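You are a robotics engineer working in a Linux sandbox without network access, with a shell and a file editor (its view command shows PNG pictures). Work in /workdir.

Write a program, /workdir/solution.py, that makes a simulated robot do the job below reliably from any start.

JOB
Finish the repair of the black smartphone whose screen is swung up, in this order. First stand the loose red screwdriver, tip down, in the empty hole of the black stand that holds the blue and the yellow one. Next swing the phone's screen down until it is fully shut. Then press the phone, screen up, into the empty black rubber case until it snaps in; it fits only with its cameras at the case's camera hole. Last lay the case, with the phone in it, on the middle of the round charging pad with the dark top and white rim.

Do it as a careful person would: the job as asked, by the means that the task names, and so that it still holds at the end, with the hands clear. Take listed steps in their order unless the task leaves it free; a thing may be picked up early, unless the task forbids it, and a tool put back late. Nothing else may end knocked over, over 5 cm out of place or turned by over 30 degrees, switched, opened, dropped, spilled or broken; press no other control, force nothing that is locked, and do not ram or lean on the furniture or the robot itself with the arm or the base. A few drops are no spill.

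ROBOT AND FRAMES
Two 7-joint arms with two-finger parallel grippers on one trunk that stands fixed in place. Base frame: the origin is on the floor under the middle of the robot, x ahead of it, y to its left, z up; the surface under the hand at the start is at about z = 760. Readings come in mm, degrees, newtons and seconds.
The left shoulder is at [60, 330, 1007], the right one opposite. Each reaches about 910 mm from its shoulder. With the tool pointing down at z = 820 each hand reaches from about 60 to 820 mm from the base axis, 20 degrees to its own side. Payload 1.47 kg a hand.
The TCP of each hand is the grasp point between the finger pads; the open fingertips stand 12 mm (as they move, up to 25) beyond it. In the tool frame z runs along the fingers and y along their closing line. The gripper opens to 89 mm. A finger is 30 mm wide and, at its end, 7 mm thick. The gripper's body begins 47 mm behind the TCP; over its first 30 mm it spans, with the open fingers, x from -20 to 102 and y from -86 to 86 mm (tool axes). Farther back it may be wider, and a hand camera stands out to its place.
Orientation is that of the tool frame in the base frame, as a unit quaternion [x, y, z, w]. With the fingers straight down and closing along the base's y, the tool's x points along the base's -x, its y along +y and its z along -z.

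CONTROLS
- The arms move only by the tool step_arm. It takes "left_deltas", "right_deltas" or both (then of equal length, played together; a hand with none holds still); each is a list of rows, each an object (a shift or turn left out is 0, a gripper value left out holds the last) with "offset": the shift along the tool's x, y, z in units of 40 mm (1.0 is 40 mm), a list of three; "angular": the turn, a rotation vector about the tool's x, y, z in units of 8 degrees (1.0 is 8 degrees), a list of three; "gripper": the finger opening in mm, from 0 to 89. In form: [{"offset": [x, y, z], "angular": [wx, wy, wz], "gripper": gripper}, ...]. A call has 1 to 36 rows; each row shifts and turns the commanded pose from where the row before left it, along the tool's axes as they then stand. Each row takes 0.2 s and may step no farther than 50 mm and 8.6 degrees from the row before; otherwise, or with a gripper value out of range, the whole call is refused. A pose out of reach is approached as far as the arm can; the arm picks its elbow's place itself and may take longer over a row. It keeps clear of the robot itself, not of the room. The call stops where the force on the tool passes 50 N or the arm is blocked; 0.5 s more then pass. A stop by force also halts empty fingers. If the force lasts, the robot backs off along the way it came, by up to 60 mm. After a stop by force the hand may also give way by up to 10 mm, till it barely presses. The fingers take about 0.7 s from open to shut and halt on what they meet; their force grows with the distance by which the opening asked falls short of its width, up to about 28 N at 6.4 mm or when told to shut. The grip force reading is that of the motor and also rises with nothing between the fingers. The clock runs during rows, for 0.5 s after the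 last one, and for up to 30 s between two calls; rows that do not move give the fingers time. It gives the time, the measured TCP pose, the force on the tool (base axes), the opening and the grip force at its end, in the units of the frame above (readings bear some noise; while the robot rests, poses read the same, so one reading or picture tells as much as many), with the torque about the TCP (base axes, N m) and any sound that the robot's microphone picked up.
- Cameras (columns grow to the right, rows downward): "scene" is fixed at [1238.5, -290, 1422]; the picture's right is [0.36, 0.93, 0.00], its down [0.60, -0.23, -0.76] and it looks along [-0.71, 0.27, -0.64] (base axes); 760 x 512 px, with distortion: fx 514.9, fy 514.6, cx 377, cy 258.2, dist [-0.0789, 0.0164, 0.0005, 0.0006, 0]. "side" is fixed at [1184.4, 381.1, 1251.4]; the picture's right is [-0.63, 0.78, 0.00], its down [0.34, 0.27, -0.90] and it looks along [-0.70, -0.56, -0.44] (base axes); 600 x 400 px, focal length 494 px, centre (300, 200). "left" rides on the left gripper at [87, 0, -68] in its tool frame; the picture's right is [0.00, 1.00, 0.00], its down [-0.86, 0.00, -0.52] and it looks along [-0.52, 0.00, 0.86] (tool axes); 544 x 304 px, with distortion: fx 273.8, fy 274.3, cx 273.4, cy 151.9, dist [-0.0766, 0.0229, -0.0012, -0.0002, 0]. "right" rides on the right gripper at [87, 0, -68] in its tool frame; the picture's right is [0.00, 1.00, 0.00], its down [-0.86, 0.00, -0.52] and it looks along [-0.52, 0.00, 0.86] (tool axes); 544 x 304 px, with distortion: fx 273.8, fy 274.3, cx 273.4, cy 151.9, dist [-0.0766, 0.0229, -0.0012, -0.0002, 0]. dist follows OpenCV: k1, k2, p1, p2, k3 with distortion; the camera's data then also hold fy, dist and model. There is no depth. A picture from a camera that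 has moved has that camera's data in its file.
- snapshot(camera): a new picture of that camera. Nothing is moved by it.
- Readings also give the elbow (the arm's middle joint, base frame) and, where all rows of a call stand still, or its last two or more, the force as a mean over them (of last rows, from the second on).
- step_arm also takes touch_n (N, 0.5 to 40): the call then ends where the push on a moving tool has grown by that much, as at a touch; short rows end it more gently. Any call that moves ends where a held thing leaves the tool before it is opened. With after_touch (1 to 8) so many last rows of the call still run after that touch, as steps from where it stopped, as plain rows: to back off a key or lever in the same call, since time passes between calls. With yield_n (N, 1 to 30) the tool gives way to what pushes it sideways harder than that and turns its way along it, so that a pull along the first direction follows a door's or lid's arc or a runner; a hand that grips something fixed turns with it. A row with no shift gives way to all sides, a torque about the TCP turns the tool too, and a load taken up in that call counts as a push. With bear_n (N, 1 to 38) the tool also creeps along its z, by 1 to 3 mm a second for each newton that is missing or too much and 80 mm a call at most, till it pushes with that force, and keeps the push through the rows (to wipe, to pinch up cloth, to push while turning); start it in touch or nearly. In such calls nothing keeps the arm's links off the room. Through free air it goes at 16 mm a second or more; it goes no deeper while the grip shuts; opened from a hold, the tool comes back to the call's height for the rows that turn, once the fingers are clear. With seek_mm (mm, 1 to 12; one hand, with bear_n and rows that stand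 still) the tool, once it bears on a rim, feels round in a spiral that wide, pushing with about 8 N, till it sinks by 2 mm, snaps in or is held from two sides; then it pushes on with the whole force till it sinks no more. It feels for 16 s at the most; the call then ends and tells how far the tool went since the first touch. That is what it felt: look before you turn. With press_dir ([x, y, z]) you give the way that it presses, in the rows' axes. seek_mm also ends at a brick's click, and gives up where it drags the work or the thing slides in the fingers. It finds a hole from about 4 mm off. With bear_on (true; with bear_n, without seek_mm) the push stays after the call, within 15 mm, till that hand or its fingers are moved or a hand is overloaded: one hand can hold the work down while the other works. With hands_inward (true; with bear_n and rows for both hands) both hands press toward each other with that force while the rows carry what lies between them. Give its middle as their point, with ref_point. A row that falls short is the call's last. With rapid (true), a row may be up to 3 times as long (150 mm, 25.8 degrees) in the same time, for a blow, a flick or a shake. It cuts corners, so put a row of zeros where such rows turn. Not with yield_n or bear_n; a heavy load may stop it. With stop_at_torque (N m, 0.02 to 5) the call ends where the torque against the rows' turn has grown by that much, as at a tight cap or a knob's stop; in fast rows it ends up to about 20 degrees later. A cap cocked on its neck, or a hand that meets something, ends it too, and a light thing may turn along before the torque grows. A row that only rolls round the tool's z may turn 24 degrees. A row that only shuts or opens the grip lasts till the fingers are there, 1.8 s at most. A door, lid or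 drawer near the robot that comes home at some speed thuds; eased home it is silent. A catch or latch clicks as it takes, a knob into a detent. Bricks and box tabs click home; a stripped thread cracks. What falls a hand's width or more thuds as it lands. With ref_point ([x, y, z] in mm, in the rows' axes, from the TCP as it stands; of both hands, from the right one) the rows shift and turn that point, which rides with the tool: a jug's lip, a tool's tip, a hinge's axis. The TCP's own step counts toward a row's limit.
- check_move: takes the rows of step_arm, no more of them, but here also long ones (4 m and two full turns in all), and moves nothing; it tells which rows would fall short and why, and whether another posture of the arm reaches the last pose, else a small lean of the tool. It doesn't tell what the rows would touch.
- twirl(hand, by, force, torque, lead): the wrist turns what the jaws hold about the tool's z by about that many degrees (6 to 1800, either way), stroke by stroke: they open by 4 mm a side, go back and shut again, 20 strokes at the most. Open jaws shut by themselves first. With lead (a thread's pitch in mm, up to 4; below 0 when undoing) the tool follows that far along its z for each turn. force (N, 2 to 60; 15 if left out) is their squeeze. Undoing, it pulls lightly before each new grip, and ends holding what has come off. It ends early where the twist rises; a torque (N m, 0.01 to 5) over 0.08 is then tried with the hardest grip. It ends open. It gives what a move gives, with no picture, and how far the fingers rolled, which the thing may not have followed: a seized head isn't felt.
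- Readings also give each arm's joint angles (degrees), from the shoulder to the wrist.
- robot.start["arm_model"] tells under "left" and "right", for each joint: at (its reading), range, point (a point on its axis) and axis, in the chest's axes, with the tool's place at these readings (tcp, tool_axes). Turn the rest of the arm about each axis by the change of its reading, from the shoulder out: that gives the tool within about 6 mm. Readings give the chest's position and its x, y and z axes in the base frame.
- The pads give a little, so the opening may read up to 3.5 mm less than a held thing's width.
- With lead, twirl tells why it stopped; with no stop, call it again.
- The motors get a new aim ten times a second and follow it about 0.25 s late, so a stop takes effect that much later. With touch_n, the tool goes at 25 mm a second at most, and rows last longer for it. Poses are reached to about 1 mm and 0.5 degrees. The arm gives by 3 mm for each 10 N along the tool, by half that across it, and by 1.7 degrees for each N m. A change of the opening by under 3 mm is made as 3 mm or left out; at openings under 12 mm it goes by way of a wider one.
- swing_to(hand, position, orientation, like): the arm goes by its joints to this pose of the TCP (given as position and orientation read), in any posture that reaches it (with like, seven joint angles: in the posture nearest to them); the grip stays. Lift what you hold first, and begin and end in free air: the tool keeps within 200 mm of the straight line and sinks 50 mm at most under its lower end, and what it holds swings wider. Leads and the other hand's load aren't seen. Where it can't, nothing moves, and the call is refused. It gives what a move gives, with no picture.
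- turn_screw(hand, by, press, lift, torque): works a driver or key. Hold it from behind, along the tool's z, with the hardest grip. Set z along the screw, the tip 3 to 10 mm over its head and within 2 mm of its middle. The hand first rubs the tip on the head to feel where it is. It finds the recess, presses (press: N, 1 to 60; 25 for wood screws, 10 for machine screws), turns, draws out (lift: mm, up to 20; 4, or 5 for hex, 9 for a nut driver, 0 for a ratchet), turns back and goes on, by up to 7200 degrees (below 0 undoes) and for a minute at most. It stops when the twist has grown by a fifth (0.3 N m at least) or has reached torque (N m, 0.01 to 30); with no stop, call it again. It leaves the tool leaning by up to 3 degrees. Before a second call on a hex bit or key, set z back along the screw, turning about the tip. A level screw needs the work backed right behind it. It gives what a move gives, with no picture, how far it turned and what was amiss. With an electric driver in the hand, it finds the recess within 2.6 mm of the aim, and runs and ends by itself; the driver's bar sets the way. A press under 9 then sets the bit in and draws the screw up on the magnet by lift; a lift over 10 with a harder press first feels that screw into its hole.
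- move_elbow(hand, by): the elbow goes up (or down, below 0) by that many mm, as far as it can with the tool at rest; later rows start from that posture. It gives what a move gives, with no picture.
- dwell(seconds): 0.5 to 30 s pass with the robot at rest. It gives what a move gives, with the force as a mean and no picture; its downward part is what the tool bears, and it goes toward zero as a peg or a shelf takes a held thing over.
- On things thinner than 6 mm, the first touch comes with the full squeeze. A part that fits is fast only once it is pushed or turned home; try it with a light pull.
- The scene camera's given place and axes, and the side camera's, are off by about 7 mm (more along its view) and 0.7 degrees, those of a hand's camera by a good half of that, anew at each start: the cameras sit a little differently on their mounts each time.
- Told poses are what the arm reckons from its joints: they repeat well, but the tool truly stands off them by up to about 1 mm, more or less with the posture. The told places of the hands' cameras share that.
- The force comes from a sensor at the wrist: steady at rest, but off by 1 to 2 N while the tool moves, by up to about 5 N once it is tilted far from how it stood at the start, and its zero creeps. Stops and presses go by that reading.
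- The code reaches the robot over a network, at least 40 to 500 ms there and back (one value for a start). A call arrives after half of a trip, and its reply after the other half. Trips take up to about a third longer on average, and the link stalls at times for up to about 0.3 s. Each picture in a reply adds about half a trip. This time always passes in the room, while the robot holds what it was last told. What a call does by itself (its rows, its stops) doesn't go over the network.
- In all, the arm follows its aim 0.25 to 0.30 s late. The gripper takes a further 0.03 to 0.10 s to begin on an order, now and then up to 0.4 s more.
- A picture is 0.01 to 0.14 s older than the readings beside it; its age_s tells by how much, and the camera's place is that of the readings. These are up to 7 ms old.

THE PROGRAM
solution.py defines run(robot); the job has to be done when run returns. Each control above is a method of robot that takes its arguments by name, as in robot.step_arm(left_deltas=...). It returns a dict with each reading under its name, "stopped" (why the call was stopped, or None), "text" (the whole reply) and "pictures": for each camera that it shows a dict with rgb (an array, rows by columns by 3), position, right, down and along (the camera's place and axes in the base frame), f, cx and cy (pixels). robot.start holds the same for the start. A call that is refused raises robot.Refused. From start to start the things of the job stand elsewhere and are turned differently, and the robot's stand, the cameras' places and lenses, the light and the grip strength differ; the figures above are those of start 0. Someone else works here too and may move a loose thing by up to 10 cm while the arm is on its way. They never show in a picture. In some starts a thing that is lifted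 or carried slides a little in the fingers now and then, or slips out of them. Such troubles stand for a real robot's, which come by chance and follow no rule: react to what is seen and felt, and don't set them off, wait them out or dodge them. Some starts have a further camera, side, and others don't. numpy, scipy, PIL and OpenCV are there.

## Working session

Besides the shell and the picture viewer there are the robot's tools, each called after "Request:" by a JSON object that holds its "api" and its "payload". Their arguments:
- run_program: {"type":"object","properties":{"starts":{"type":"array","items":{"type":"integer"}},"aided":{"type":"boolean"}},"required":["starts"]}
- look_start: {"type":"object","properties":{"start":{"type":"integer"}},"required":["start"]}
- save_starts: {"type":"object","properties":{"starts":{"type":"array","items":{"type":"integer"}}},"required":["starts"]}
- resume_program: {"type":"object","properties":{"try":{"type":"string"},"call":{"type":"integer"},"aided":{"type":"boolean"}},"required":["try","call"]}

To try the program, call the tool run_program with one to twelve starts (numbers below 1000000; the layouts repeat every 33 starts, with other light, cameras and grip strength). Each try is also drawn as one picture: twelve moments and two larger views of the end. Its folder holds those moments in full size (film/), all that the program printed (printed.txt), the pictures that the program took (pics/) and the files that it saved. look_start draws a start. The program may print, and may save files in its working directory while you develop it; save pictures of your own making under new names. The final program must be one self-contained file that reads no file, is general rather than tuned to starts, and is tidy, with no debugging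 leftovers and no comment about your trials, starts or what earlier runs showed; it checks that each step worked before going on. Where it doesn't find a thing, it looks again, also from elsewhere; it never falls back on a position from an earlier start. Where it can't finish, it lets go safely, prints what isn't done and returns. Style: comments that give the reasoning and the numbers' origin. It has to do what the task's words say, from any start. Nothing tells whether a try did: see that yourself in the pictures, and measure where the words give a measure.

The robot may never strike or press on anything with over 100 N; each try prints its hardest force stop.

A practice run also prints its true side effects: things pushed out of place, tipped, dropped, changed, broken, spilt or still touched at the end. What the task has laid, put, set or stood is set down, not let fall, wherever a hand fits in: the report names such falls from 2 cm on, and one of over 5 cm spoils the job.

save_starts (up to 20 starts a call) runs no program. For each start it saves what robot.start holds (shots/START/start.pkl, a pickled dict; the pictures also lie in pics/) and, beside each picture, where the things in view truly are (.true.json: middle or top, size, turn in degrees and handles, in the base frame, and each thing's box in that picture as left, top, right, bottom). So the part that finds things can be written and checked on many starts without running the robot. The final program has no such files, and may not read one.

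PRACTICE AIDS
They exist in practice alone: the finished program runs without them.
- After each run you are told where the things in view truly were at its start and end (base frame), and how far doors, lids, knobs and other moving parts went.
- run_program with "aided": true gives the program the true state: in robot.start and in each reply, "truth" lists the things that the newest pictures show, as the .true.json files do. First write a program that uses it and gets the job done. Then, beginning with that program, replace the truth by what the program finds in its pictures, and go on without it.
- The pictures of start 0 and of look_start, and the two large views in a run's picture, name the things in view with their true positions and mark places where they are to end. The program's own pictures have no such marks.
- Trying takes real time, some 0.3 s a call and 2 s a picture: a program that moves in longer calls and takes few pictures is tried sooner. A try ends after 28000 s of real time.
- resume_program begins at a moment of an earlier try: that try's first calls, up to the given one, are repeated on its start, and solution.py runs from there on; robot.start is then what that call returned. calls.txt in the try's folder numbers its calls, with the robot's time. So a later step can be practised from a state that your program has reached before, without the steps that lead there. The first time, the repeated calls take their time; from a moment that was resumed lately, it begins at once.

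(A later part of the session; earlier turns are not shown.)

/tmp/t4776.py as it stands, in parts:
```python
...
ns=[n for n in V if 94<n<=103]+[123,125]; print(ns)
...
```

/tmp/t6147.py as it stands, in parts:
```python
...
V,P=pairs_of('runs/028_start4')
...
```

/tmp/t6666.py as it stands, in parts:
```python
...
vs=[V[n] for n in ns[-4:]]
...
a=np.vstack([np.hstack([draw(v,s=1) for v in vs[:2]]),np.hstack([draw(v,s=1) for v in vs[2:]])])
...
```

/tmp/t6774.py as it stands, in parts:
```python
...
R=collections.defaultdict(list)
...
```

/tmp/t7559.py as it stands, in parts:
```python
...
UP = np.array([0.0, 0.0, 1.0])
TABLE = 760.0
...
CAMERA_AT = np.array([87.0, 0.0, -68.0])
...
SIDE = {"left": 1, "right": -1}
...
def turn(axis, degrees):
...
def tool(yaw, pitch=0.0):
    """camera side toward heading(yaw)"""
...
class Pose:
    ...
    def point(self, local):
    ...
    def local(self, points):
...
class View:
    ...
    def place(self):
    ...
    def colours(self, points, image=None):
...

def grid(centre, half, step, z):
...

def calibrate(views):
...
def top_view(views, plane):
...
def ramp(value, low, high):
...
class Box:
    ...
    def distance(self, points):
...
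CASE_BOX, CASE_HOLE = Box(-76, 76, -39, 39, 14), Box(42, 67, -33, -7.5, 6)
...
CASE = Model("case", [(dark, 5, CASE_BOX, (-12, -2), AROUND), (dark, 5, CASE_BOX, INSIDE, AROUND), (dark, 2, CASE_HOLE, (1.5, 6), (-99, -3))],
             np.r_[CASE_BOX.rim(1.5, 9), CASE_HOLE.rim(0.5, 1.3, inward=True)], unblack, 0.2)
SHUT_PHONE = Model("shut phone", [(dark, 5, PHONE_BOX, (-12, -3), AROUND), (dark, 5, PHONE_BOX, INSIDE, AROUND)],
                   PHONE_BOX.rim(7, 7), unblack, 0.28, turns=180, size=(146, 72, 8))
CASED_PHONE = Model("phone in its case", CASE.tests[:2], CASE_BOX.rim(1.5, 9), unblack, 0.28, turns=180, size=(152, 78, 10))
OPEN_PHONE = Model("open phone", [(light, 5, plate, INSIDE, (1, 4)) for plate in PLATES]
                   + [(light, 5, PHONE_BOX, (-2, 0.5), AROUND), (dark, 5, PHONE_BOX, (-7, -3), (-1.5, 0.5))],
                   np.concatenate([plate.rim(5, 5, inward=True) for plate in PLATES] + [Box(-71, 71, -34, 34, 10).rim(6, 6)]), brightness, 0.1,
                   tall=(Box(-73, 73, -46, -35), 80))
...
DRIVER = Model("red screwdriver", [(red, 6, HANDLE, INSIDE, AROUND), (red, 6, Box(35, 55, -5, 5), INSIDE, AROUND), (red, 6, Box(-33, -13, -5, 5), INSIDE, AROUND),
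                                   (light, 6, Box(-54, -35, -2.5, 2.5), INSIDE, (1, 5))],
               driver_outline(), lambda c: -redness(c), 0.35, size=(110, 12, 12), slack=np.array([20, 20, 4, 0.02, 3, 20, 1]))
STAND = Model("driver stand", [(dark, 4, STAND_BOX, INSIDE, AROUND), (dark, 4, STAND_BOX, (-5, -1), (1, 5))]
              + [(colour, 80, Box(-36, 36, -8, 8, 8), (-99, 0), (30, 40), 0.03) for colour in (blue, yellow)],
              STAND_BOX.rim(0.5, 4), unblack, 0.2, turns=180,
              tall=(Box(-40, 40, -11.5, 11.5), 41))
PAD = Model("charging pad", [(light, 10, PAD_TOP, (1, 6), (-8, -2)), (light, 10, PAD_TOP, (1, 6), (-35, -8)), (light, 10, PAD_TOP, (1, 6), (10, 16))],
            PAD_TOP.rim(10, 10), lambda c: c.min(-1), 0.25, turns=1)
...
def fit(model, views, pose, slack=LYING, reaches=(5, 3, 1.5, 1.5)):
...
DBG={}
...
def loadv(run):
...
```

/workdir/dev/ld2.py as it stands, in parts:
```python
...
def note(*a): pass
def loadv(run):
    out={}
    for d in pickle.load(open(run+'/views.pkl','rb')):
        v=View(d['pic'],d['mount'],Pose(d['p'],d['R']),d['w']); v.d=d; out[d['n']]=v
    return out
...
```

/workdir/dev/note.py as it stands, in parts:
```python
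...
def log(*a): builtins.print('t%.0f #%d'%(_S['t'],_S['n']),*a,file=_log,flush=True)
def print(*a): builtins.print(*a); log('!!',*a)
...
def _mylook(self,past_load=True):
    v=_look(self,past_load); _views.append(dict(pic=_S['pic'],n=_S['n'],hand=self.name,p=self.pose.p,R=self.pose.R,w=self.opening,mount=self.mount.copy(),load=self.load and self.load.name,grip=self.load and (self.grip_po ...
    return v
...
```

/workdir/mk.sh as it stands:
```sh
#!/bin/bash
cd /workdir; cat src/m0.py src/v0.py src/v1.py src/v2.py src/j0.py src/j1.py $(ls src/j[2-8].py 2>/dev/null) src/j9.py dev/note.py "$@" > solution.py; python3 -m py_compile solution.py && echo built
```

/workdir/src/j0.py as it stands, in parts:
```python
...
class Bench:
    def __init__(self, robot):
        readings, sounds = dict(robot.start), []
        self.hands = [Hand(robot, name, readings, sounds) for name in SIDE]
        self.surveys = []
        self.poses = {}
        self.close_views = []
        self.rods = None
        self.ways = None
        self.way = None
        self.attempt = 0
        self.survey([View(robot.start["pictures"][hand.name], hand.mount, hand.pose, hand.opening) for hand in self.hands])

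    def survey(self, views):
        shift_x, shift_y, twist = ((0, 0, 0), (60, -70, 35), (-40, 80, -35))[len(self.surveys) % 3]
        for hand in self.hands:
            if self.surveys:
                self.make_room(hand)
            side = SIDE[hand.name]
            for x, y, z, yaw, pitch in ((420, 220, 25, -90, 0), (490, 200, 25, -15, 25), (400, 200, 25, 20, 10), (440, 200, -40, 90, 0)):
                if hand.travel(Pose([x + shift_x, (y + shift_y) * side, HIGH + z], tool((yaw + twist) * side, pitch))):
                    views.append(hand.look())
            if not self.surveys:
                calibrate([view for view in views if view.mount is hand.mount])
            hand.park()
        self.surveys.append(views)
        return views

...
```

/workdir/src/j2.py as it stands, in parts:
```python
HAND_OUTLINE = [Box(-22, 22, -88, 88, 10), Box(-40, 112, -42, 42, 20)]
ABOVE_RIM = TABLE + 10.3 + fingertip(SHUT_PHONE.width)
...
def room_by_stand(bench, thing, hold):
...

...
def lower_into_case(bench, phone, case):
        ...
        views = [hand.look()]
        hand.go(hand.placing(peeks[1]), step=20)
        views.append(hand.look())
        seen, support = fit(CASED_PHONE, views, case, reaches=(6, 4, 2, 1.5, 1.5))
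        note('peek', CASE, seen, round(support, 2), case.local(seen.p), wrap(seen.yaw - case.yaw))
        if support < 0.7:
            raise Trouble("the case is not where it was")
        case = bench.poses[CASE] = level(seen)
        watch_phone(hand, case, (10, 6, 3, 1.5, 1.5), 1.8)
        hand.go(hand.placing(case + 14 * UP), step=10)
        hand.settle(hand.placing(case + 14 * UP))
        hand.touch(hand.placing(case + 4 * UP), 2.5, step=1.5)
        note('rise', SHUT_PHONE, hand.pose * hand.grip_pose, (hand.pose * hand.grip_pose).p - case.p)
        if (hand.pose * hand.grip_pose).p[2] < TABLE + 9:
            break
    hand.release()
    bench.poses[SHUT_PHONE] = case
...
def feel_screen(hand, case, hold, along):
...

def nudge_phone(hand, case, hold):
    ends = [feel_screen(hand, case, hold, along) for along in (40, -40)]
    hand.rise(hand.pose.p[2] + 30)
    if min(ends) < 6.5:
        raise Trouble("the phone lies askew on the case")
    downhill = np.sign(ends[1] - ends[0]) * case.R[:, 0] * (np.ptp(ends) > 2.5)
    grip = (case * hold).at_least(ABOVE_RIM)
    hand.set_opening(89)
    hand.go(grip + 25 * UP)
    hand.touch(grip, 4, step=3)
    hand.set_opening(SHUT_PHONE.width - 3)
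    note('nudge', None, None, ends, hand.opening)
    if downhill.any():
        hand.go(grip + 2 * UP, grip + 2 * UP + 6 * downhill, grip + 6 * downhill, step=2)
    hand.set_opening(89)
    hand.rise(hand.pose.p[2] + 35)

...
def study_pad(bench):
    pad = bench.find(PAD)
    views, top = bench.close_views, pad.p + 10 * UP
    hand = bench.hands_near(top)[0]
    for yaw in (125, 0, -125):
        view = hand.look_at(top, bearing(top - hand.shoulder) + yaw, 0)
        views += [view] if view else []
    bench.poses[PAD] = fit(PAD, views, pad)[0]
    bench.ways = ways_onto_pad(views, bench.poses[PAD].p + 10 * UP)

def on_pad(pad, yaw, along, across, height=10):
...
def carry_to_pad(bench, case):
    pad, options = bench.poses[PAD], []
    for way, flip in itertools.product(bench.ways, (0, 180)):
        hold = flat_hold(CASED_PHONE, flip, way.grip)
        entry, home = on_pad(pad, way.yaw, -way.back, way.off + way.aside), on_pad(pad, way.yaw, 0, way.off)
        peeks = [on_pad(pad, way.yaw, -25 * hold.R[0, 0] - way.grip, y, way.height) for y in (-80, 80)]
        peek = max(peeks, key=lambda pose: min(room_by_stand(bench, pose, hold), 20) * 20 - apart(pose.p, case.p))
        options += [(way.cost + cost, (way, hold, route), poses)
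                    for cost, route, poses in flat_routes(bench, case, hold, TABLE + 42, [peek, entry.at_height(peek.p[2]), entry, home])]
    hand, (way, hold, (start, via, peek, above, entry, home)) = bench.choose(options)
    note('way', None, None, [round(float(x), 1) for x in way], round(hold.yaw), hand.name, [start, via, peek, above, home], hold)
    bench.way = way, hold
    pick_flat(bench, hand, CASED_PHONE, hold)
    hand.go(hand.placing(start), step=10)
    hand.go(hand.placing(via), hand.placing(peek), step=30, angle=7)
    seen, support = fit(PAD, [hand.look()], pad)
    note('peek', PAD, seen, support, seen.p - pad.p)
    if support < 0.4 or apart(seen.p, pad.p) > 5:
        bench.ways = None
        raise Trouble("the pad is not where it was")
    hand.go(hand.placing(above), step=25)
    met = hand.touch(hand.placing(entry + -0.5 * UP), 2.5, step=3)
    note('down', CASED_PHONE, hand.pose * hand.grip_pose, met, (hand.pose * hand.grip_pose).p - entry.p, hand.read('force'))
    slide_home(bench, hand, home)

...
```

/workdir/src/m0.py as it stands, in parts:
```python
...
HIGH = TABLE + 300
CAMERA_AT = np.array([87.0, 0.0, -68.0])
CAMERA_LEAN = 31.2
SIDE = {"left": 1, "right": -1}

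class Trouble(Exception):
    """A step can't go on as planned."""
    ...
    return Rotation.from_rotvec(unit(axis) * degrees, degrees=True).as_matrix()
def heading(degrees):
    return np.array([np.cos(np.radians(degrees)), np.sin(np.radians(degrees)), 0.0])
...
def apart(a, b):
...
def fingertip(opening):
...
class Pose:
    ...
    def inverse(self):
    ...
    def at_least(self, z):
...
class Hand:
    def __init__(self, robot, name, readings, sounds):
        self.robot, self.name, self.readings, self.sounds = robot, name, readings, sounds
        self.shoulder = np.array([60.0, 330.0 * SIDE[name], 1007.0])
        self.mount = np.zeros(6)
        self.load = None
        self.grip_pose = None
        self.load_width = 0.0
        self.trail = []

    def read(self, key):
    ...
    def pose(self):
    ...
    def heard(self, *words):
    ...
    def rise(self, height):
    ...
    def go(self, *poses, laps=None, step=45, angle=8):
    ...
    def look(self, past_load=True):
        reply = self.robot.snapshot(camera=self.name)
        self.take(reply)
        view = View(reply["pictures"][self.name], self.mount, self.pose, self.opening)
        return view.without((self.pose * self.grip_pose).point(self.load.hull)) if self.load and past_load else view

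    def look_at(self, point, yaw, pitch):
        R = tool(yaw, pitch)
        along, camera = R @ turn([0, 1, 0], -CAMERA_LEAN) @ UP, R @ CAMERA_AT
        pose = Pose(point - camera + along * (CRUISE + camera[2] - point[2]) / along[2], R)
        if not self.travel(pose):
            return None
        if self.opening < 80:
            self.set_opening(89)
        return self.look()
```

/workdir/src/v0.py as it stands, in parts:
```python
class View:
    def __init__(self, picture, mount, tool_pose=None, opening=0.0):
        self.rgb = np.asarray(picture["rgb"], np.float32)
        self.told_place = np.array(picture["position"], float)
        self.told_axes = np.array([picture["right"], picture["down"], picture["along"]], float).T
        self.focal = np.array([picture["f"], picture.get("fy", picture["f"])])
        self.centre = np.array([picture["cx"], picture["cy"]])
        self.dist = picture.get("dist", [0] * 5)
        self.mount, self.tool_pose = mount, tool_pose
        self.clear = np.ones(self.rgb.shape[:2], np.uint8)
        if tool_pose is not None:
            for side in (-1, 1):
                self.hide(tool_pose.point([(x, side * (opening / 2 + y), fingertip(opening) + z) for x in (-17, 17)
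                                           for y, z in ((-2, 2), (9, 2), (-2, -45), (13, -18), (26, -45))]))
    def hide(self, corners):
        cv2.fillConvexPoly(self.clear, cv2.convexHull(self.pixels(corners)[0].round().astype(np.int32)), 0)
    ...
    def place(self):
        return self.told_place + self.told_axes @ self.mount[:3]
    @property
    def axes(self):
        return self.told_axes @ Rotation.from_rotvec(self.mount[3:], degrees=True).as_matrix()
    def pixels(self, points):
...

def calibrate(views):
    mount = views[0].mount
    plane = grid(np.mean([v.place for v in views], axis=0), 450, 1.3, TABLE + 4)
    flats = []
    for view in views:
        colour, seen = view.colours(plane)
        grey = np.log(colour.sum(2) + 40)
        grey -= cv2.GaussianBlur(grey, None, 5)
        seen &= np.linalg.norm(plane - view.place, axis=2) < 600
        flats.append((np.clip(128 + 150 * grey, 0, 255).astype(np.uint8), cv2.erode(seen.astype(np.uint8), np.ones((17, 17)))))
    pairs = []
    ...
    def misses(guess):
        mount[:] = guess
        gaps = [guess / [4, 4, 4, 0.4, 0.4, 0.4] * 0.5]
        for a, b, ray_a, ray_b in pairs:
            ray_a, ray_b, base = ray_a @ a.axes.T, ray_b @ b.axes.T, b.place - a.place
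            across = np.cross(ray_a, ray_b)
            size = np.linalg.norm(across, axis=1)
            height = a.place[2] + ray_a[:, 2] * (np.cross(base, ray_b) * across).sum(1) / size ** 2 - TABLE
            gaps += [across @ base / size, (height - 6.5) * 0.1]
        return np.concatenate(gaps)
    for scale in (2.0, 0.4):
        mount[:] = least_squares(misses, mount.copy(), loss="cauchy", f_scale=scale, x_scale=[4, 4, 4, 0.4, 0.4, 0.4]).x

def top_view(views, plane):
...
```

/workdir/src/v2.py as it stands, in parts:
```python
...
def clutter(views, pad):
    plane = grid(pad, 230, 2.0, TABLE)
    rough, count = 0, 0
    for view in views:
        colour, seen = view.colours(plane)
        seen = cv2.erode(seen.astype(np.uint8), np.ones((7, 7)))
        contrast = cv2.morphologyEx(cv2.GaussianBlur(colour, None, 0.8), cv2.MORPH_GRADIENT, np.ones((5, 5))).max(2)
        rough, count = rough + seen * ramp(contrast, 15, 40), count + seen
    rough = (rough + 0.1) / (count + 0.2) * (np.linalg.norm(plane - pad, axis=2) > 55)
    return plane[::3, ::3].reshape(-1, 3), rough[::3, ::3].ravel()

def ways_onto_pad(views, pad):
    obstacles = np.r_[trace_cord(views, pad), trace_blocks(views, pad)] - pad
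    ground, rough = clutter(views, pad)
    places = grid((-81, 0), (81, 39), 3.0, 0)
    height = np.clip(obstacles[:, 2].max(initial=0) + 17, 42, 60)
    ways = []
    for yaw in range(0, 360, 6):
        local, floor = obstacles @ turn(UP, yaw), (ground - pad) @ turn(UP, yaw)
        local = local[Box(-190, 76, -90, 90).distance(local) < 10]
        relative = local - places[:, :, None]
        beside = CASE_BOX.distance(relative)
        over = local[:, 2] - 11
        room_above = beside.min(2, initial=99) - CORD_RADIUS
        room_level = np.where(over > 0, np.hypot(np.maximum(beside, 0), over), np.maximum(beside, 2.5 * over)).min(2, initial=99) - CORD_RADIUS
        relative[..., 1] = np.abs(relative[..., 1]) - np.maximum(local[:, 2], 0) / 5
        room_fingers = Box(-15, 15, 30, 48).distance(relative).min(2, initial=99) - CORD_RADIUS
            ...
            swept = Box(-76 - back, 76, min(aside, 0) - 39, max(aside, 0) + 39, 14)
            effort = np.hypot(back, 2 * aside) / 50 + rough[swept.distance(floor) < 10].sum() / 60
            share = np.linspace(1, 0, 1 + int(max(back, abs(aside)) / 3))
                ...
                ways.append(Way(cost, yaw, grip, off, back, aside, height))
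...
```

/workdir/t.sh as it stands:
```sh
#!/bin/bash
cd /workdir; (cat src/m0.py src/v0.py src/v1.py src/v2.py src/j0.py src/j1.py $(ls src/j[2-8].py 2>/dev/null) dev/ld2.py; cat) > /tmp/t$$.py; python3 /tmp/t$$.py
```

View /workdir/v/a.png

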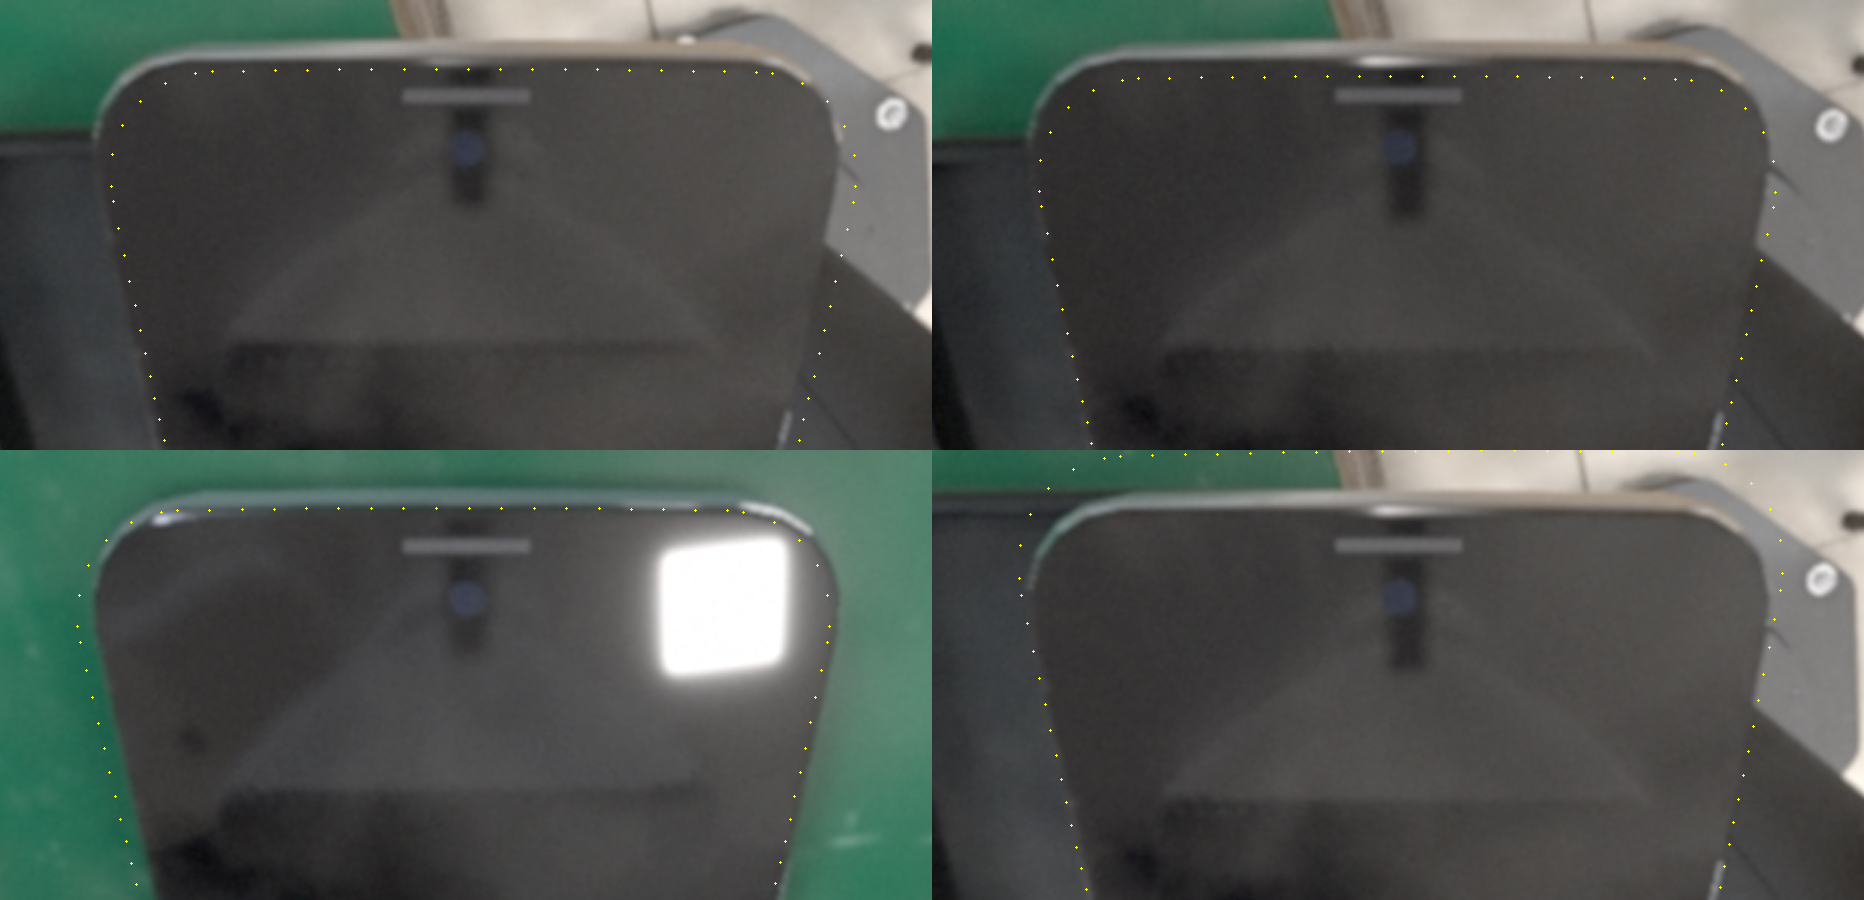

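```bash
cd /workdir && ./t.sh <<'EOF'
np.set_printoptions(precision=2)
V=loadv('runs/033_start26')
for n in (106,108,112,116,117,118,153,157,158,159,168,169,170):
    if n not in V: continue
    v=V[n]; T=Pose(v.d['p'],v.d['R'])
    rel=T.R.T@v.told_axes
    R0=np.array([[0,1,0],[-np.cos(np.radians(31.2)),0,-np.sin(np.radians(31.2))],[-np.sin(np.radians(31.2)),0,np.cos(np.radians(31.2))]]).T
    g=v.d['grip']
    print(n,v.d['hand'],T.local(v.told_place),Rotation.from_matrix(R0.T@rel).as_rotvec(degrees=True),v.d['pic'].get('age_s'),g and g[0],g and Rotation.from_matrix(g[1]@tool(0)).as_rotvec(degrees=True), v.mount)
print(V[112].d['pic']['right'],V[112].d['pic']['position'])
EOF
```

```text
106 left [ 86.58   1.14 -68.45] [ 0.08  0.1  -0.03] 0.022 None None [ 0.54 -1.64  0.84  0.18  0.07  0.09]
108 left [ 86.49   1.23 -68.65] [ 0.07  0.06 -0.  ] 0.039 None None [ 0.54 -1.64  0.84  0.18  0.07  0.09]
112 left [ 86.49   0.93 -68.35] [0.07 0.14 0.02] 0.044 [ 7.94  0.04 20.15] [-0.    0.36  0.08] [ 0.54 -1.64  0.84  0.18  0.07  0.09]
117 left [ 87.7   -0.22 -68.69] [ 0.2  -0.04 -0.14] 0.037 [ 8.44  1.43 20.15] [-0.    0.36 -0.04] [ 0.54 -1.64  0.84  0.18  0.07  0.09]
118 left [ 87.75  -0.3  -68.69] [ 0.2  -0.06 -0.14] 0.022 [ 8.44  1.43 20.15] [-0.    0.36 -0.04] [ 0.54 -1.64  0.84  0.18  0.07  0.09]
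153 left [ 86.51   0.91 -68.51] [ 0.11  0.14 -0.  ] 0.046 [ 8.15  0.19 19.65] [-0.25 -0.33  0.29] [ 0.54 -1.64  0.84  0.18  0.07  0.09]
158 left [ 88.57   0.85 -69.24] [ 0.16 -0.19 -0.08] 0.022 [ 8.38  1.42 19.64] [-0.25 -0.33  0.02] [ 0.54 -1.64  0.84  0.18  0.07  0.09]
159 left [ 88.53   0.72 -69.14] [ 0.16 -0.17 -0.08] 0.03 [ 8.38  1.42 19.64] [-0.25 -0.33  0.02] [ 0.54 -1.64  0.84  0.18  0.07  0.09]
169 left [ 87.65  -0.11 -68.96] [ 0.19 -0.02 -0.08] 0.047 [17.68 -2.14 19.71] [-0.26 -0.33  1.57] [ 0.54 -1.64  0.84  0.18  0.07  0.09]
170 left [ 87.66  -0.33 -69.06] [ 0.19 -0.03 -0.09] 0.021 [13.7   0.39 19.68] [-0.25 -0.33 -0.43] [ 0.54 -1.64  0.84  0.18  0.07  0.09]
[ 0.61 -0.8   0.  ] [605.2 163.  848. ]
```

```bash
cd /workdir && ./t.sh <<'EOF'
np.set_printoptions(precision=2)
R0=np.array([[0,1,0],[-np.cos(np.radians(31.2)),0,-np.sin(np.radians(31.2))],[-np.sin(np.radians(31.2)),0,np.cos(np.radians(31.2))]]).T
for run in ('033_start26','033_start18','033_start19','032_start4'):
  V=loadv('runs/'+run)
  for h in SIDE:
    rows=[];w=[]
    for n,v in V.items():
        if v.d['hand']!=h: continue
        T=Pose(v.d['p'],v.d['R']); rel=T.R.T@v.told_axes
        rows.append(np.r_[T.local(v.told_place),Rotation.from_matrix(R0.T@rel).as_rotvec(degrees=True)]); w.append(T.R@(rows[-1][:3]-[87,0,-68.3]))
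    rows=np.array(rows); print(run,h,len(rows),rows.mean(0),rows.std(0),np.ptp(rows,axis=0),'world',np.mean(w,0),np.std(w,0))
print(V[n].d['pic']['right'].tolist() if hasattr(V[n].d['pic']['right'],'tolist') else V[n].d['pic']['right'],V[n].d['pic']['position'],V[n].d['p'].tolist())
V=loadv('runs/033_start26')
for n,v in V.items():
    if v.d['hand']=='left':
        T=Pose(v.d['p'],v.d['R']); print(n,v.d['q'].round(),T.local(v.told_place)-[87,0,-68.3],Rotation.from_matrix(R0.T@T.R.T@v.told_axes).as_rotvec(degrees=True))
EOF
```

```text
033_start26 left 35 [ 87.17   0.35 -68.5    0.11   0.02  -0.06] [0.76 0.67 0.41 0.07 0.1  0.06] [3.11 1.91 2.13 0.33 0.47 0.3 ] world [ 0.42 -0.88  0.36] [0.27 0.39 0.31]
033_start26 right 26 [ 86.18  -0.   -67.18   0.08   0.05  -0.06] [0.43 0.8  0.3  0.09 0.1  0.06] [1.75 2.49 1.28 0.33 0.34 0.28] world [-0.85 -0.41 -1.29] [0.28 0.31 0.29]
033_start18 left 42 [ 86.6    0.13 -68.     0.04  -0.     0.05] [0.79 0.77 0.3  0.06 0.09 0.06] [2.89 2.43 1.2  0.29 0.35 0.27] world [ 0.46 -0.82 -0.27] [0.35 0.61 0.33]
033_start18 right 4 [ 86.15   0.03 -67.3   -0.02  -0.03   0.05] [0.5  0.56 0.28 0.03 0.08 0.03] [1.1  1.54 0.74 0.09 0.2  0.09] world [-0.91 -0.04 -1.17] [0.21 0.28 0.17]
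033_start19 left 24 [ 86.66  -0.23 -68.36   0.07   0.02  -0.06] [0.65 0.71 0.36 0.05 0.06 0.08] [2.23 2.14 1.26 0.2  0.21 0.35] world [ 0.67 -0.65  0.23] [0.39 0.27 0.29]
033_start19 right 22 [ 86.26  -0.01 -67.18   0.03   0.02  -0.03] [0.53 0.6  0.2  0.06 0.05 0.06] [1.94 1.92 0.84 0.27 0.17 0.23] world [-0.77 -0.27 -1.29] [0.27 0.25 0.14]
032_start4 left 9 [ 87.29  -0.09 -68.39   0.07   0.06   0.03] [0.49 0.71 0.35 0.09 0.08 0.08] [1.41 1.98 1.11 0.27 0.25 0.26] world [ 0.83 -0.04  0.22] [0.2  0.33 0.26]
032_start4 right 41 [ 86.07  -0.09 -67.01   0.02   0.02  -0.05] [0.52 0.74 0.34 0.09 0.08 0.07] [3.06 2.37 1.63 0.32 0.29 0.33] world [-0.25 -1.06 -1.41] [0.33 0.31 0.29]
[-0.7488, -0.6627, 0.0016] [ 639.9 -260.1 1047.6] [601.6, -215.8, 955.3]
2 [ 17. -20.  -0. 117.  -0.  82. -73.] [ 0.5  -0.26 -0.22] [ 0.06 -0.08 -0.09]
4 [ 18. -25.  -0. 130.  -2.  49.   3.] [0.53 0.92 0.13] [ 0.17 -0.04  0.05]
6 [ 23. -28.   2. 126.  -6.  75.  46.] [ 0.18  0.8  -0.3 ] [ 0.15  0.08 -0.05]
8 [ 17. -15.   2. 124.   1.  71. 108.] [-0.9   0.3  -1.22] [-0.03  0.28 -0.03]
25 [ 28.  12. -13. 108. -19.  54.  76.] [-0.33  0.84 -0.21] [ 0.1   0.13 -0.09]
27 [ -7.  12.  11. 108.  20.  53. -77.] [ 0.93 -0.18  0.24] [ 0.06 -0.05 -0.11]
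32 [ -8.  13.  14. 129.  49.  21. -84.] [1.03 0.29 0.12] [ 0.11 -0.04 -0.05]
42 [ 28.  12. -13. 108. -19.  53.  76.] [-0.13  1.25 -0.17] [ 0.02  0.07 -0.03]
44 [ -9.  12.  13. 108.  20.  53. -77.] [ 1.38 -0.26  0.51] [ 0.17 -0.06 -0.12]
49 [ 35.  11. -27. 132.  62.  24. -89.] [0.59 0.1  0.26] [ 0.16 -0.02 -0.1 ]
51 [  32.   17.  -23.  130.   73.   24. -100.] [0.67 0.42 0.26] [ 0.17 -0.08 -0.05]
57 [127.  55. -63. 117. 114.  -8. 135.] [-1.54 -0.58  0.43] [-0.03 -0.02  0.11]
63 [126.  66. -62. 112. 129.  -5. 128.] [-1.31 -0.67  0.91] [-0.11  0.08 -0.01]
77 [ 36.   6.  -6. 115. -22.  53.  79.] [-0.44  1.19 -0.13] [ 0.13  0.04 -0.09]
79 [  9.   6.   8. 116.  22.  52. -79.] [ 0.31 -0.63 -0.01] [-0.01 -0.04 -0.1 ]
84 [ 26.  16.  -2. 110.   1.  54.  60.] [-0.49  1.13 -0.3 ] [0.14 0.1  0.02]
99 [ 37.   6.  -7. 115. -22.  53.  79.] [-0.3   1.03 -0.29] [ 0.12  0.13 -0.01]
101 [  9.   6.   8. 115.  22.  53. -79.] [ 0.62 -0.56 -0.24] [ 0.1  -0.02 -0.13]
106 [ 26.  18.  -2. 114.   1.  48.  61.] [-0.42  1.14 -0.15] [ 0.08  0.1  -0.03]
108 [ 26.  24.  -2. 115.   1.  41.  61.] [-0.51  1.23 -0.35] [ 0.07  0.06 -0.  ]
112 [ 26.  26.  -2. 116.   2.  38.  61.] [-0.51  0.93 -0.05] [0.07 0.14 0.02]
115 [ 28.  15.  20. 127.  -8.  38. -10.] [ 0.47  0.18 -0.28] [ 0.16  0.04 -0.06]
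117 [ 33.  13.  23. 130.  -8.  38.  -1.] [ 0.7  -0.22 -0.39] [ 0.2  -0.04 -0.14]
118 [ 33.  13.  23. 130.  -8.  38.  -1.] [ 0.75 -0.3  -0.39] [ 0.2  -0.06 -0.14]
131 [ 37.   6.  -6. 115. -22.  53.  79.] [-0.11  1.02 -0.31] [ 0.11  0.12 -0.05]
133 [ 18.   6.  -0. 115.  23.  53. -80.] [ 0.79 -0.64 -0.01] [ 0.14 -0.11 -0.18]
138 [ 26.  19.  -2. 113.   1.  48.  61.] [-0.38  1.02 -0.52] [ 0.22  0.18 -0.05]
149 [ 27.  24.  -2. 115.   1.  41.  61.] [-1.05  1.19 -0.27] [0.15 0.12 0.03]
153 [ 27.  26.  -2. 116.   1.  38.  62.] [-0.49  0.91 -0.21] [ 0.11  0.14 -0.  ]
156 [ 28.  15.  20. 128.  -8.  38. -10.] [ 0.4  -0.56 -0.05] [ 0.08 -0.05 -0.2 ]
158 [ 33.  13.  22. 131.  -9.  37.  -1.] [ 1.57  0.85 -0.94] [ 0.16 -0.19 -0.08]
159 [ 33.  13.  22. 131.  -9.  37.  -1.] [ 1.53  0.72 -0.84] [ 0.16 -0.17 -0.08]
167 [ 27.  13.  20. 130.  -7.  37.  -9.] [ 0.55 -0.08 -0.57] [ 0.13 -0.15 -0.1 ]
169 [ 33.  11.  23. 133.  -8.  36.   0.] [ 0.65 -0.11 -0.66] [ 0.19 -0.02 -0.08]
170 [ 33.  11.  23. 133.  -8.  36.   0.] [ 0.66 -0.33 -0.76] [ 0.19 -0.03 -0.09]
```

```bash
cd /workdir && ./t.sh <<'EOF'
import re
np.set_printoptions(precision=2)
R0=np.array([[0,1,0],[-np.cos(np.radians(31.2)),0,-np.sin(np.radians(31.2))],[-np.sin(np.radians(31.2)),0,np.cos(np.radians(31.2))]]).T
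M={m.name:m for m in (CASE,SHUT_PHONE,CASED_PHONE,OPEN_PHONE,DRIVER,STAND,PAD)}
from multiprocessing import Pool
def one(run):
    out={}
    for mode in 'ab':
        V=loadv(run); ns=sorted(V)
        for h in SIDE:
            mount=np.zeros(6); vs=[v for v in V.values() if v.d['hand']==h]
            for v in vs:
                v.mount=mount
                if mode=='b':
                    T=v.tool_pose; v.told_place=T.point(CAMERA_AT); v.told_axes=T.R@R0
            calibrate(vs[:4])
        res=[]
        for l in open(run+'/log.txt'):
            m=re.match(r't\d+ #(\d+) (recognise|close_in) (.*?) \[(.*?)\] yaw (\S+) ERR \[(.*?)\]',l)
            if m and m[3] in('case','shut phone','phone in its case','charging pad','driver stand'):
                n=int(m[1]); e=np.array(m[6].split(),float); p=np.array(m[4].split(),float)
                if np.hypot(*e[:2])<5 and p[2]==760:
                    k=[x for x in ns if x<=n][-(2 if m[2]=='recognise' else 1):]
                    q,s=fit(M[m[3]],[V[x] for x in k],Pose(p,turn(UP,float(m[5]))))
                    res.append((m[3],V[k[0]].d['hand'],tuple((p-e)[:2].round(0)),(q.p-p+e)[:2],s,DBG['res'].std()))
        out[mode]=res
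    return out
runs=sorted(glob.glob('runs/033_*'))+sorted(glob.glob('runs/032_*'))
with Pool(4) as P: O=P.map(one,runs)
for mode in 'ab':
    dev=[];means={'left':[],'right':[]};sup=[]
    for o in O:
        g=collections.defaultdict(list)
        for name,h,t,e,s,_ in o[mode]: g[name,h,t].append(e); means[h].append(e); sup.append(s)
        for k,es in g.items():
            if len(es)>1: dev+=list((np.array(es)-np.mean(es,0))*np.sqrt(len(es)/(len(es)-1)))
    print(mode,'scatter',np.std(dev,0),len(dev),{h:(np.mean(e,0),np.std(e,0)) for h,e in means.items()},np.mean(sup))
EOF
nproc
```

```text
a scatter [0.59 0.97] 85 {'left': (array([-0.09, -0.77]), array([1.26, 1.26])), 'right': (array([0.45, 0.11]), array([0.81, 1.18]))} 0.9293159204784412
b scatter [0.57 0.92] 85 {'left': (array([ 0.02, -0.21]), array([1.05, 0.79])), 'right': (array([0.68, 0.41]), array([1.  , 1.04]))} 0.9197580032219049
2
```

```bash
cd /workdir && cat > /tmp/tall.py <<'EOF'
import re
def tall_map(views, centre, half=330, height=55, step=3.0):
    ground=grid(centre,half+150,step,TABLE+4)
    median,_=top_view(views,ground)
    plane=grid(centre,half,step,TABLE+height)
    odd,count=0,0
    for view in views:
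        colour,seen=view.colours(ground)
        ratio=np.log((cv2.GaussianBlur(colour,None,1)+20)/(cv2.GaussianBlur(median,None,1)+20))
        if not seen.any(): continue
        differs=ramp(np.abs(ratio-np.median(ratio[seen],0)).max(2),0.1,0.3).astype(np.float32)
        ray=plane-view.place
        cell=((view.place+ray*((TABLE+4-view.place[2])/ray[...,2:])-ground[0,0])[...,1::-1]/step).astype(np.float32)
        d,s=(cv2.remap(m,cell,None,cv2.INTER_LINEAR) for m in (differs,seen.astype(np.float32)))
        s=s>0.99
        odd,count=odd+d*s,count+s
    return odd/(count+0.5),count,top_view(views,plane-(height-4)*UP)[0]
def pad_views(run):
    V=loadv(run); ns=sorted(V)
    for l in open(run+'/log.txt'):
        m=re.match(r't\d+ #(\d+) recognise charging pad \[(.*?)\]',l)
        if m: n=int(m[1]); pad=np.array(m[2].split(),float)
    close=[V[x] for x in ns if x<=n][-2:]+[V[x] for x in ns if x>n][:3]
    return [V[x] for x in ns[:8]],close,pad
EOF
(cat /tmp/tall.py; cat <<'EOF'
ims=[]
for run in ('033_start19','033_start18','033_start24','032_start4'):
    S,C,pad=pad_views('runs/'+run); row=[]
    for views in (S+C,C):
        o,c,top=tall_map(views,pad)
        if not row: row.append(np.clip(top[...,::-1],0,255).astype(np.uint8))
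        im=cv2.cvtColor((o*255).astype(np.uint8),cv2.COLOR_GRAY2BGR); im[o>0.6]=(0,0,255); im[c<2,0]=120; row.append(im)
    ims.append(np.vstack(row))
cv2.imwrite('v/a.png',cv2.resize(np.hstack(ims),None,fx=1.8,fy=1.8))
EOF
) | ./t.sh
```

```text
(no output)
```

View /workdir/v/a.png

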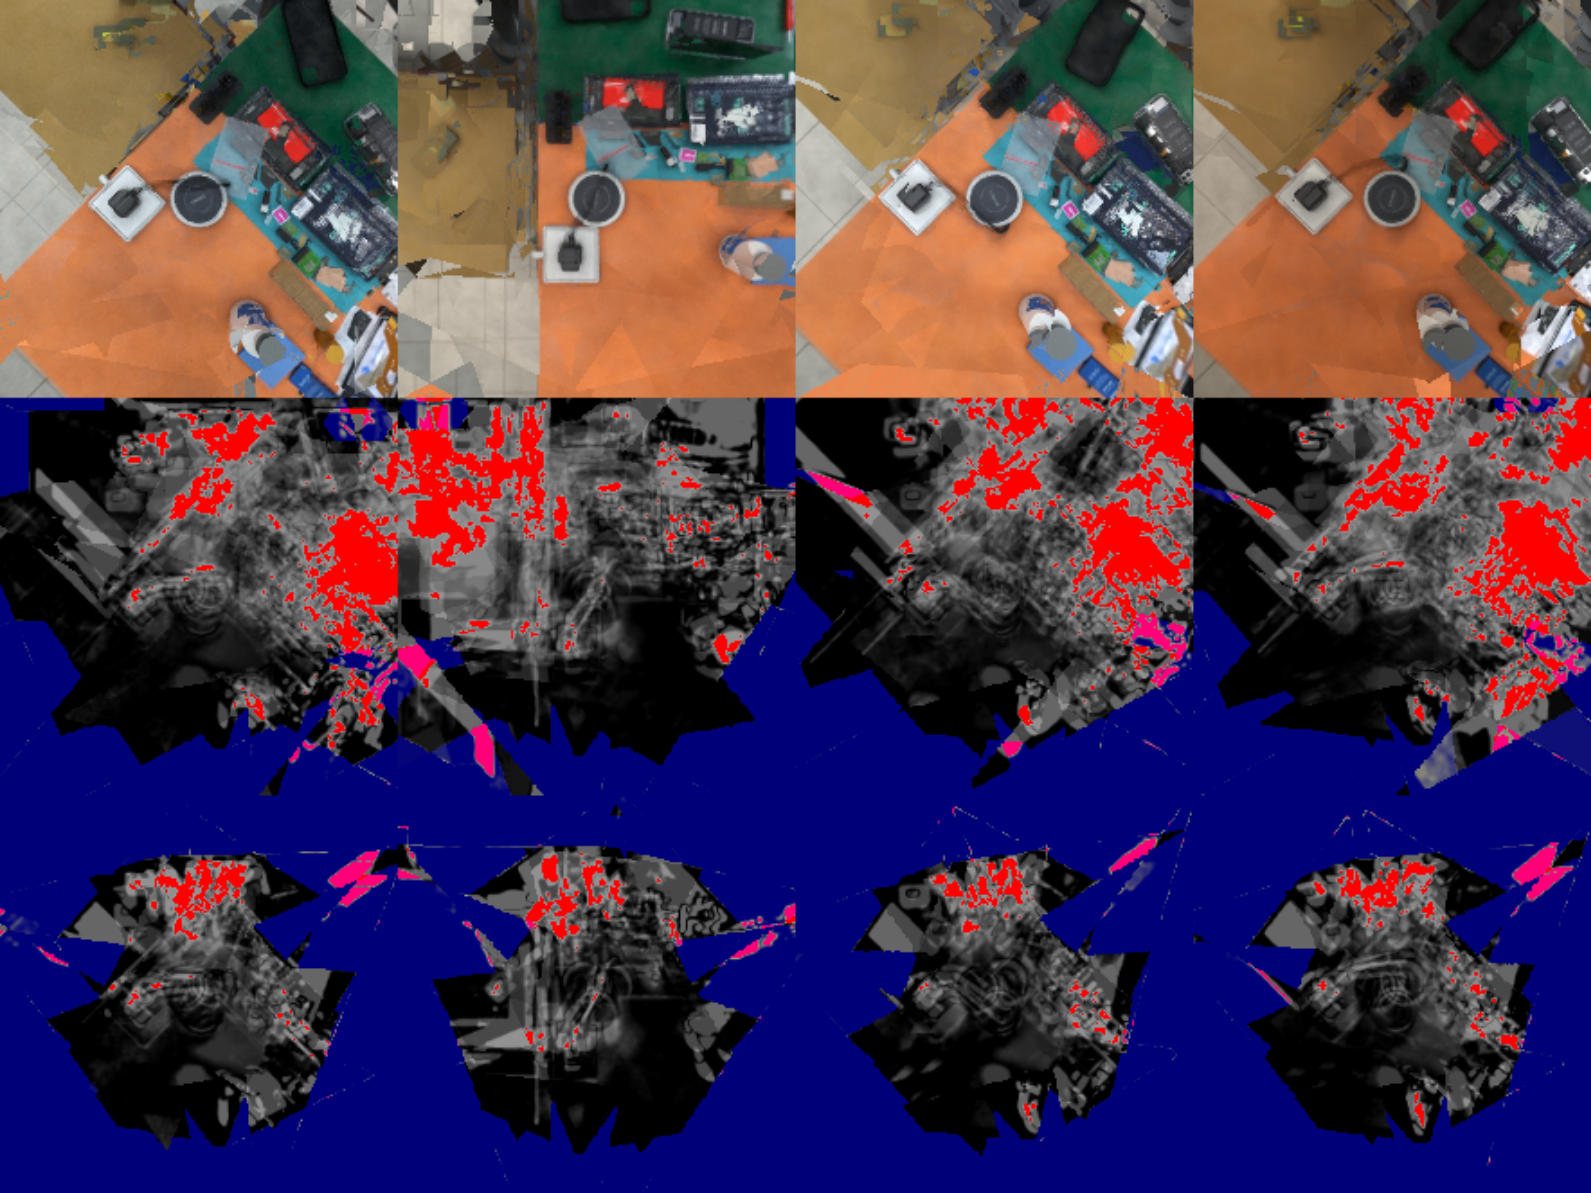

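```bash
cd /workdir && python3 - <<'EOF'
def sub(p,a,b):
    s=open(p).read(); assert s.count(a)==1,(p,a,s.count(a)); open(p,'w').write(s.replace(a,b))
sub('src/m0.py','''CAMERA_AT = np.array([87.0, 0.0, -68.0])
CAMERA_LEAN = 31.2
''','')
sub('src/m0.py','''        self.mount = np.zeros(6)
''','''        picture = robot.start["pictures"][name]
        self.camera = self.pose.inverse() * Pose(picture["position"], np.transpose([picture[axis] for axis in ("right", "down", "along")]))
''')
sub('src/m0.py','View(reply["pictures"][self.name], self.mount, self.pose, self.opening)','View(reply["pictures"][self.name], self)')
sub('src/m0.py','along, camera = R @ turn([0, 1, 0], -CAMERA_LEAN) @ UP, R @ CAMERA_AT','along, camera = R @ self.camera.R[:, 2], R @ self.camera.p')
sub('src/m0.py','''def heading(''','''def spin(vector):
    return Rotation.from_rotvec(vector, degrees=True).as_matrix()
def heading(''')
s=open('src/v0.py').read()
a=s.index('    def __init__(self, picture'); b=s.index('    def hide(')
s=s[:a]+'''    def __init__(self, picture, hand):
        self.rgb = np.asarray(picture["rgb"], np.float32)
        self.focal = np.array([picture["f"], picture.get("fy", picture["f"])])
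        self.centre = np.array([picture["cx"], picture["cy"]])
        self.dist = picture.get("dist", [0] * 5)
        self.hand, self.tool_pose = hand, hand.pose
        self.clear = np.ones(self.rgb.shape[:2], np.uint8)
        for side in (-1, 1):
            self.hide(hand.pose.point([(x, side * (hand.opening / 2 + y), fingertip(hand.opening) + z) for x in (-17, 17)
                                       for y, z in ((-2, 2), (9, 2), (-2, -45), (13, -18), (26, -45))]))
'''+s[b:]
s=s.replace('return self.told_place + self.told_axes @ self.mount[:3]','return self.tool_pose.point(self.hand.camera.p)')
s=s.replace('return self.told_axes @ Rotation.from_rotvec(self.mount[3:], degrees=True).as_matrix()','return self.tool_pose.R @ self.hand.camera.R')
s=s.replace('''def calibrate(views):
    mount = views[0].mount
''','''def calibrate(hand, views):
    told, error = hand.camera, np.zeros(6)
''')
s=s.replace("        mount[:] = guess\n","        hand.camera = told * Pose(guess[:3], spin(guess[3:]))\n")
s=s.replace('''        mount[:] = least_squares(misses, mount.copy(), loss="cauchy", f_scale=scale, x_scale=[4, 4, 4, 0.4, 0.4, 0.4]).x
''','''        error = least_squares(misses, error, loss="cauchy", f_scale=scale, x_scale=[4, 4, 4, 0.4, 0.4, 0.4]).x
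    hand.camera = told * Pose(error[:3], spin(error[3:]))
''')
open('src/v0.py','w').write(s)
sub('src/j0.py','View(robot.start["pictures"][hand.name], hand.mount, hand.pose, hand.opening)','View(robot.start["pictures"][hand.name], hand)')
sub('src/j0.py','calibrate([view for view in views if view.mount is hand.mount])','calibrate(hand, [view for view in views if view.hand is hand])')
sub('src/j0.py','''        self.way = None
''','''        self.untidy = None
        self.way = None
''')
# clutter
sub('src/v2.py','plane = grid(pad, 230, 2.0, TABLE)','plane = grid(pad, 280, 2.0, TABLE)')
sub('src/v2.py','''    return plane[::3, ::3].reshape(-1, 3), rough[::3, ::3].ravel()''','''    return plane[::3, ::3][rough[::3, ::3] > 0.4]''')
sub('src/v2.py','def ways_onto_pad(views, pad):','def ways_onto_pad(views, pad, untidy):')
sub('src/v2.py','    ground, rough = clutter(views, pad)\n','')
sub('src/v2.py','(ground - pad) @ turn','(untidy - pad) @ turn')
sub('src/v2.py','rough[swept.distance(floor) < 10].sum() / 60','np.sum(swept.distance(floor) < 10) / 80')
sub('src/j2.py','''    bench.ways = ways_onto_pad(views, bench.poses[PAD].p + 10 * UP)
''','''    top = bench.poses[PAD].p + 10 * UP
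    untidy = clutter(views, top)
    bench.ways = ways_onto_pad(views, top, untidy)
    bench.untidy = untidy[np.linalg.norm(untidy - top, axis=1) > 165]
''')
sub('src/j2.py','''        options += [(way.cost + cost, (way''','''        low = [(CASE_BOX, peek), (CASE_BOX, entry), *((box, entry * hold) for box in HAND_OUTLINE)]
        risk = np.sum(np.min([box.distance(pose.local(bench.untidy)) for box, pose in low], axis=0) < 8) / 6
        options += [(way.cost + risk + cost, (way''')
# nudge
sub('src/j2.py','''def nudge_phone(hand, case, hold):
    ends = [feel_screen(hand, case, hold, along) for along in (40, -40)]
    hand.rise(hand.pose.p[2] + 30)
    if min(ends) < 6.5:
        raise Trouble("the phone lies askew on the case")
    downhill = np.sign(ends[1] - ends[0]) * case.R[:, 0] * (np.ptp(ends) > 2.5)
    grip = (case * hold).at_least(ABOVE_RIM)
''','''def nudge_phone(bench, hand, hold):
    case = bench.poses[CASE]
    ends = [feel_screen(hand, case, hold, along) for along in (40, -40)]
    hand.rise(hand.pose.p[2] + 30)
    if min(ends) < 6.5:
        raise Trouble("the phone lies askew on the case")
    if hand.heard("snap"):
        return
    high_end = np.sign(ends[0] - ends[1]) * (np.ptp(ends) > 2.5)
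    end_hold = Pose([58 * high_end, *hold.p[1:]], hold.R)
    grip = (case * (end_hold if room_by_stand(bench, case, end_hold) > 5 else hold)).at_least(ABOVE_RIM)
''')
sub('src/j2.py','''    if downhill.any():
        hand.go(grip + 2 * UP, grip + 2 * UP + 6 * downhill, grip + 6 * downhill, step=2)
''','''    if high_end:
        lifted = grip + 2 * UP
        hand.go(lifted, lifted + -6 * high_end * case.R[:, 0], step=2)
''')
sub('src/j2.py','        nudge_phone(hand, case, hold)\n','        nudge_phone(bench, hand, hold)\n')
sub('src/j2.py','(10, 6, 3, 1.5, 1.5), 1.8)','(10, 6, 3, 1.5, 1.5), 3)')
sub('dev/note.py','mount=self.mount.copy()','cam=(self.camera.p,self.camera.R)')
sub('dev/ld2.py',"v=View(d['pic'],d['mount'],Pose(d['p'],d['R']),d['w']); v.d=d",'''T=Pose(d['p'],d['R']); P=d['pic']
        cam=Pose(*d['cam']) if 'cam' in d else T.inverse()*Pose(P['position'],np.transpose([P[a] for a in ('right','down','along')]))*Pose(d['mount'][:3],spin(d['mount'][3:]))
        v=View(P,type('H',(),dict(pose=T,opening=d['w'],camera=cam))()); v.d=d''')
EOF
(cat /tmp/tall.py; cat <<'EOF'
ims=[]
for run in ('033_start19','033_start18','033_start24','032_start4'):
    S,C,pad=pad_views('runs/'+run)
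    u=clutter(C,pad+10*UP); g=grid(pad,280,1.5,TABLE); im=np.clip(top_view(C,g)[0][...,::-1],0,255).astype(np.uint8).copy()
    for p in u: cv2.circle(im,tuple(int(x) for x in ((p-g[0,0])[1::-1]/1.5)),1,(0,255,255) if apart(p,pad)>165 else (255,0,255),-1)
    ims.append(im)
    print(run,[tuple(round(float(x),1) for x in w) for w in sorted(ways_onto_pad(C,pad+10*UP,u))[:4]])
cv2.imwrite('v/a.png',np.hstack(ims))
EOF
) | ./t.sh
```

```text
033_start19 [(2.4, 192.0, -9.0, 0.0, 60.0, 12.0, 42.0), (3.5, 210.0, -27.0, 0.0, 84.0, 0.0, 42.0), (6.5, 174.0, -9.0, 0.0, 84.0, 0.0, 42.0), (7.6, 240.0, -51.0, 0.0, 60.0, 24.0, 42.0)]
033_start18 [(2.5, 246.0, -18.0, 0.0, 84.0, 0.0, 48.0), (3.1, 234.0, -27.0, 0.0, 84.0, 0.0, 48.0), (5.2, 270.0, -39.0, 0.0, 84.0, 12.0, 48.0), (5.4, 72.0, -39.0, 0.0, 108.0, 0.0, 48.0)]
033_start24 [(15.3, 258.0, -27.0, -6.0, 30.0, -24.0, 42.0), (19.0, 270.0, -18.0, -3.0, 84.0, 0.0, 42.0), (20.6, 234.0, -27.0, -9.0, 0.0, -12.0, 42.0), (25.6, 54.0, -9.0, 9.0, 0.0, 12.0, 42.0)]
032_start4 [(1.3, 102.0, -9.0, 0.0, 0.0, 0.0, 42.0), (1.3, 282.0, -9.0, 0.0, 0.0, 0.0, 42.0), (1.5, 84.0, -9.0, 0.0, 0.0, 0.0, 42.0), (1.5, 264.0, -9.0, 0.0, 0.0, 0.0, 42.0)]
```

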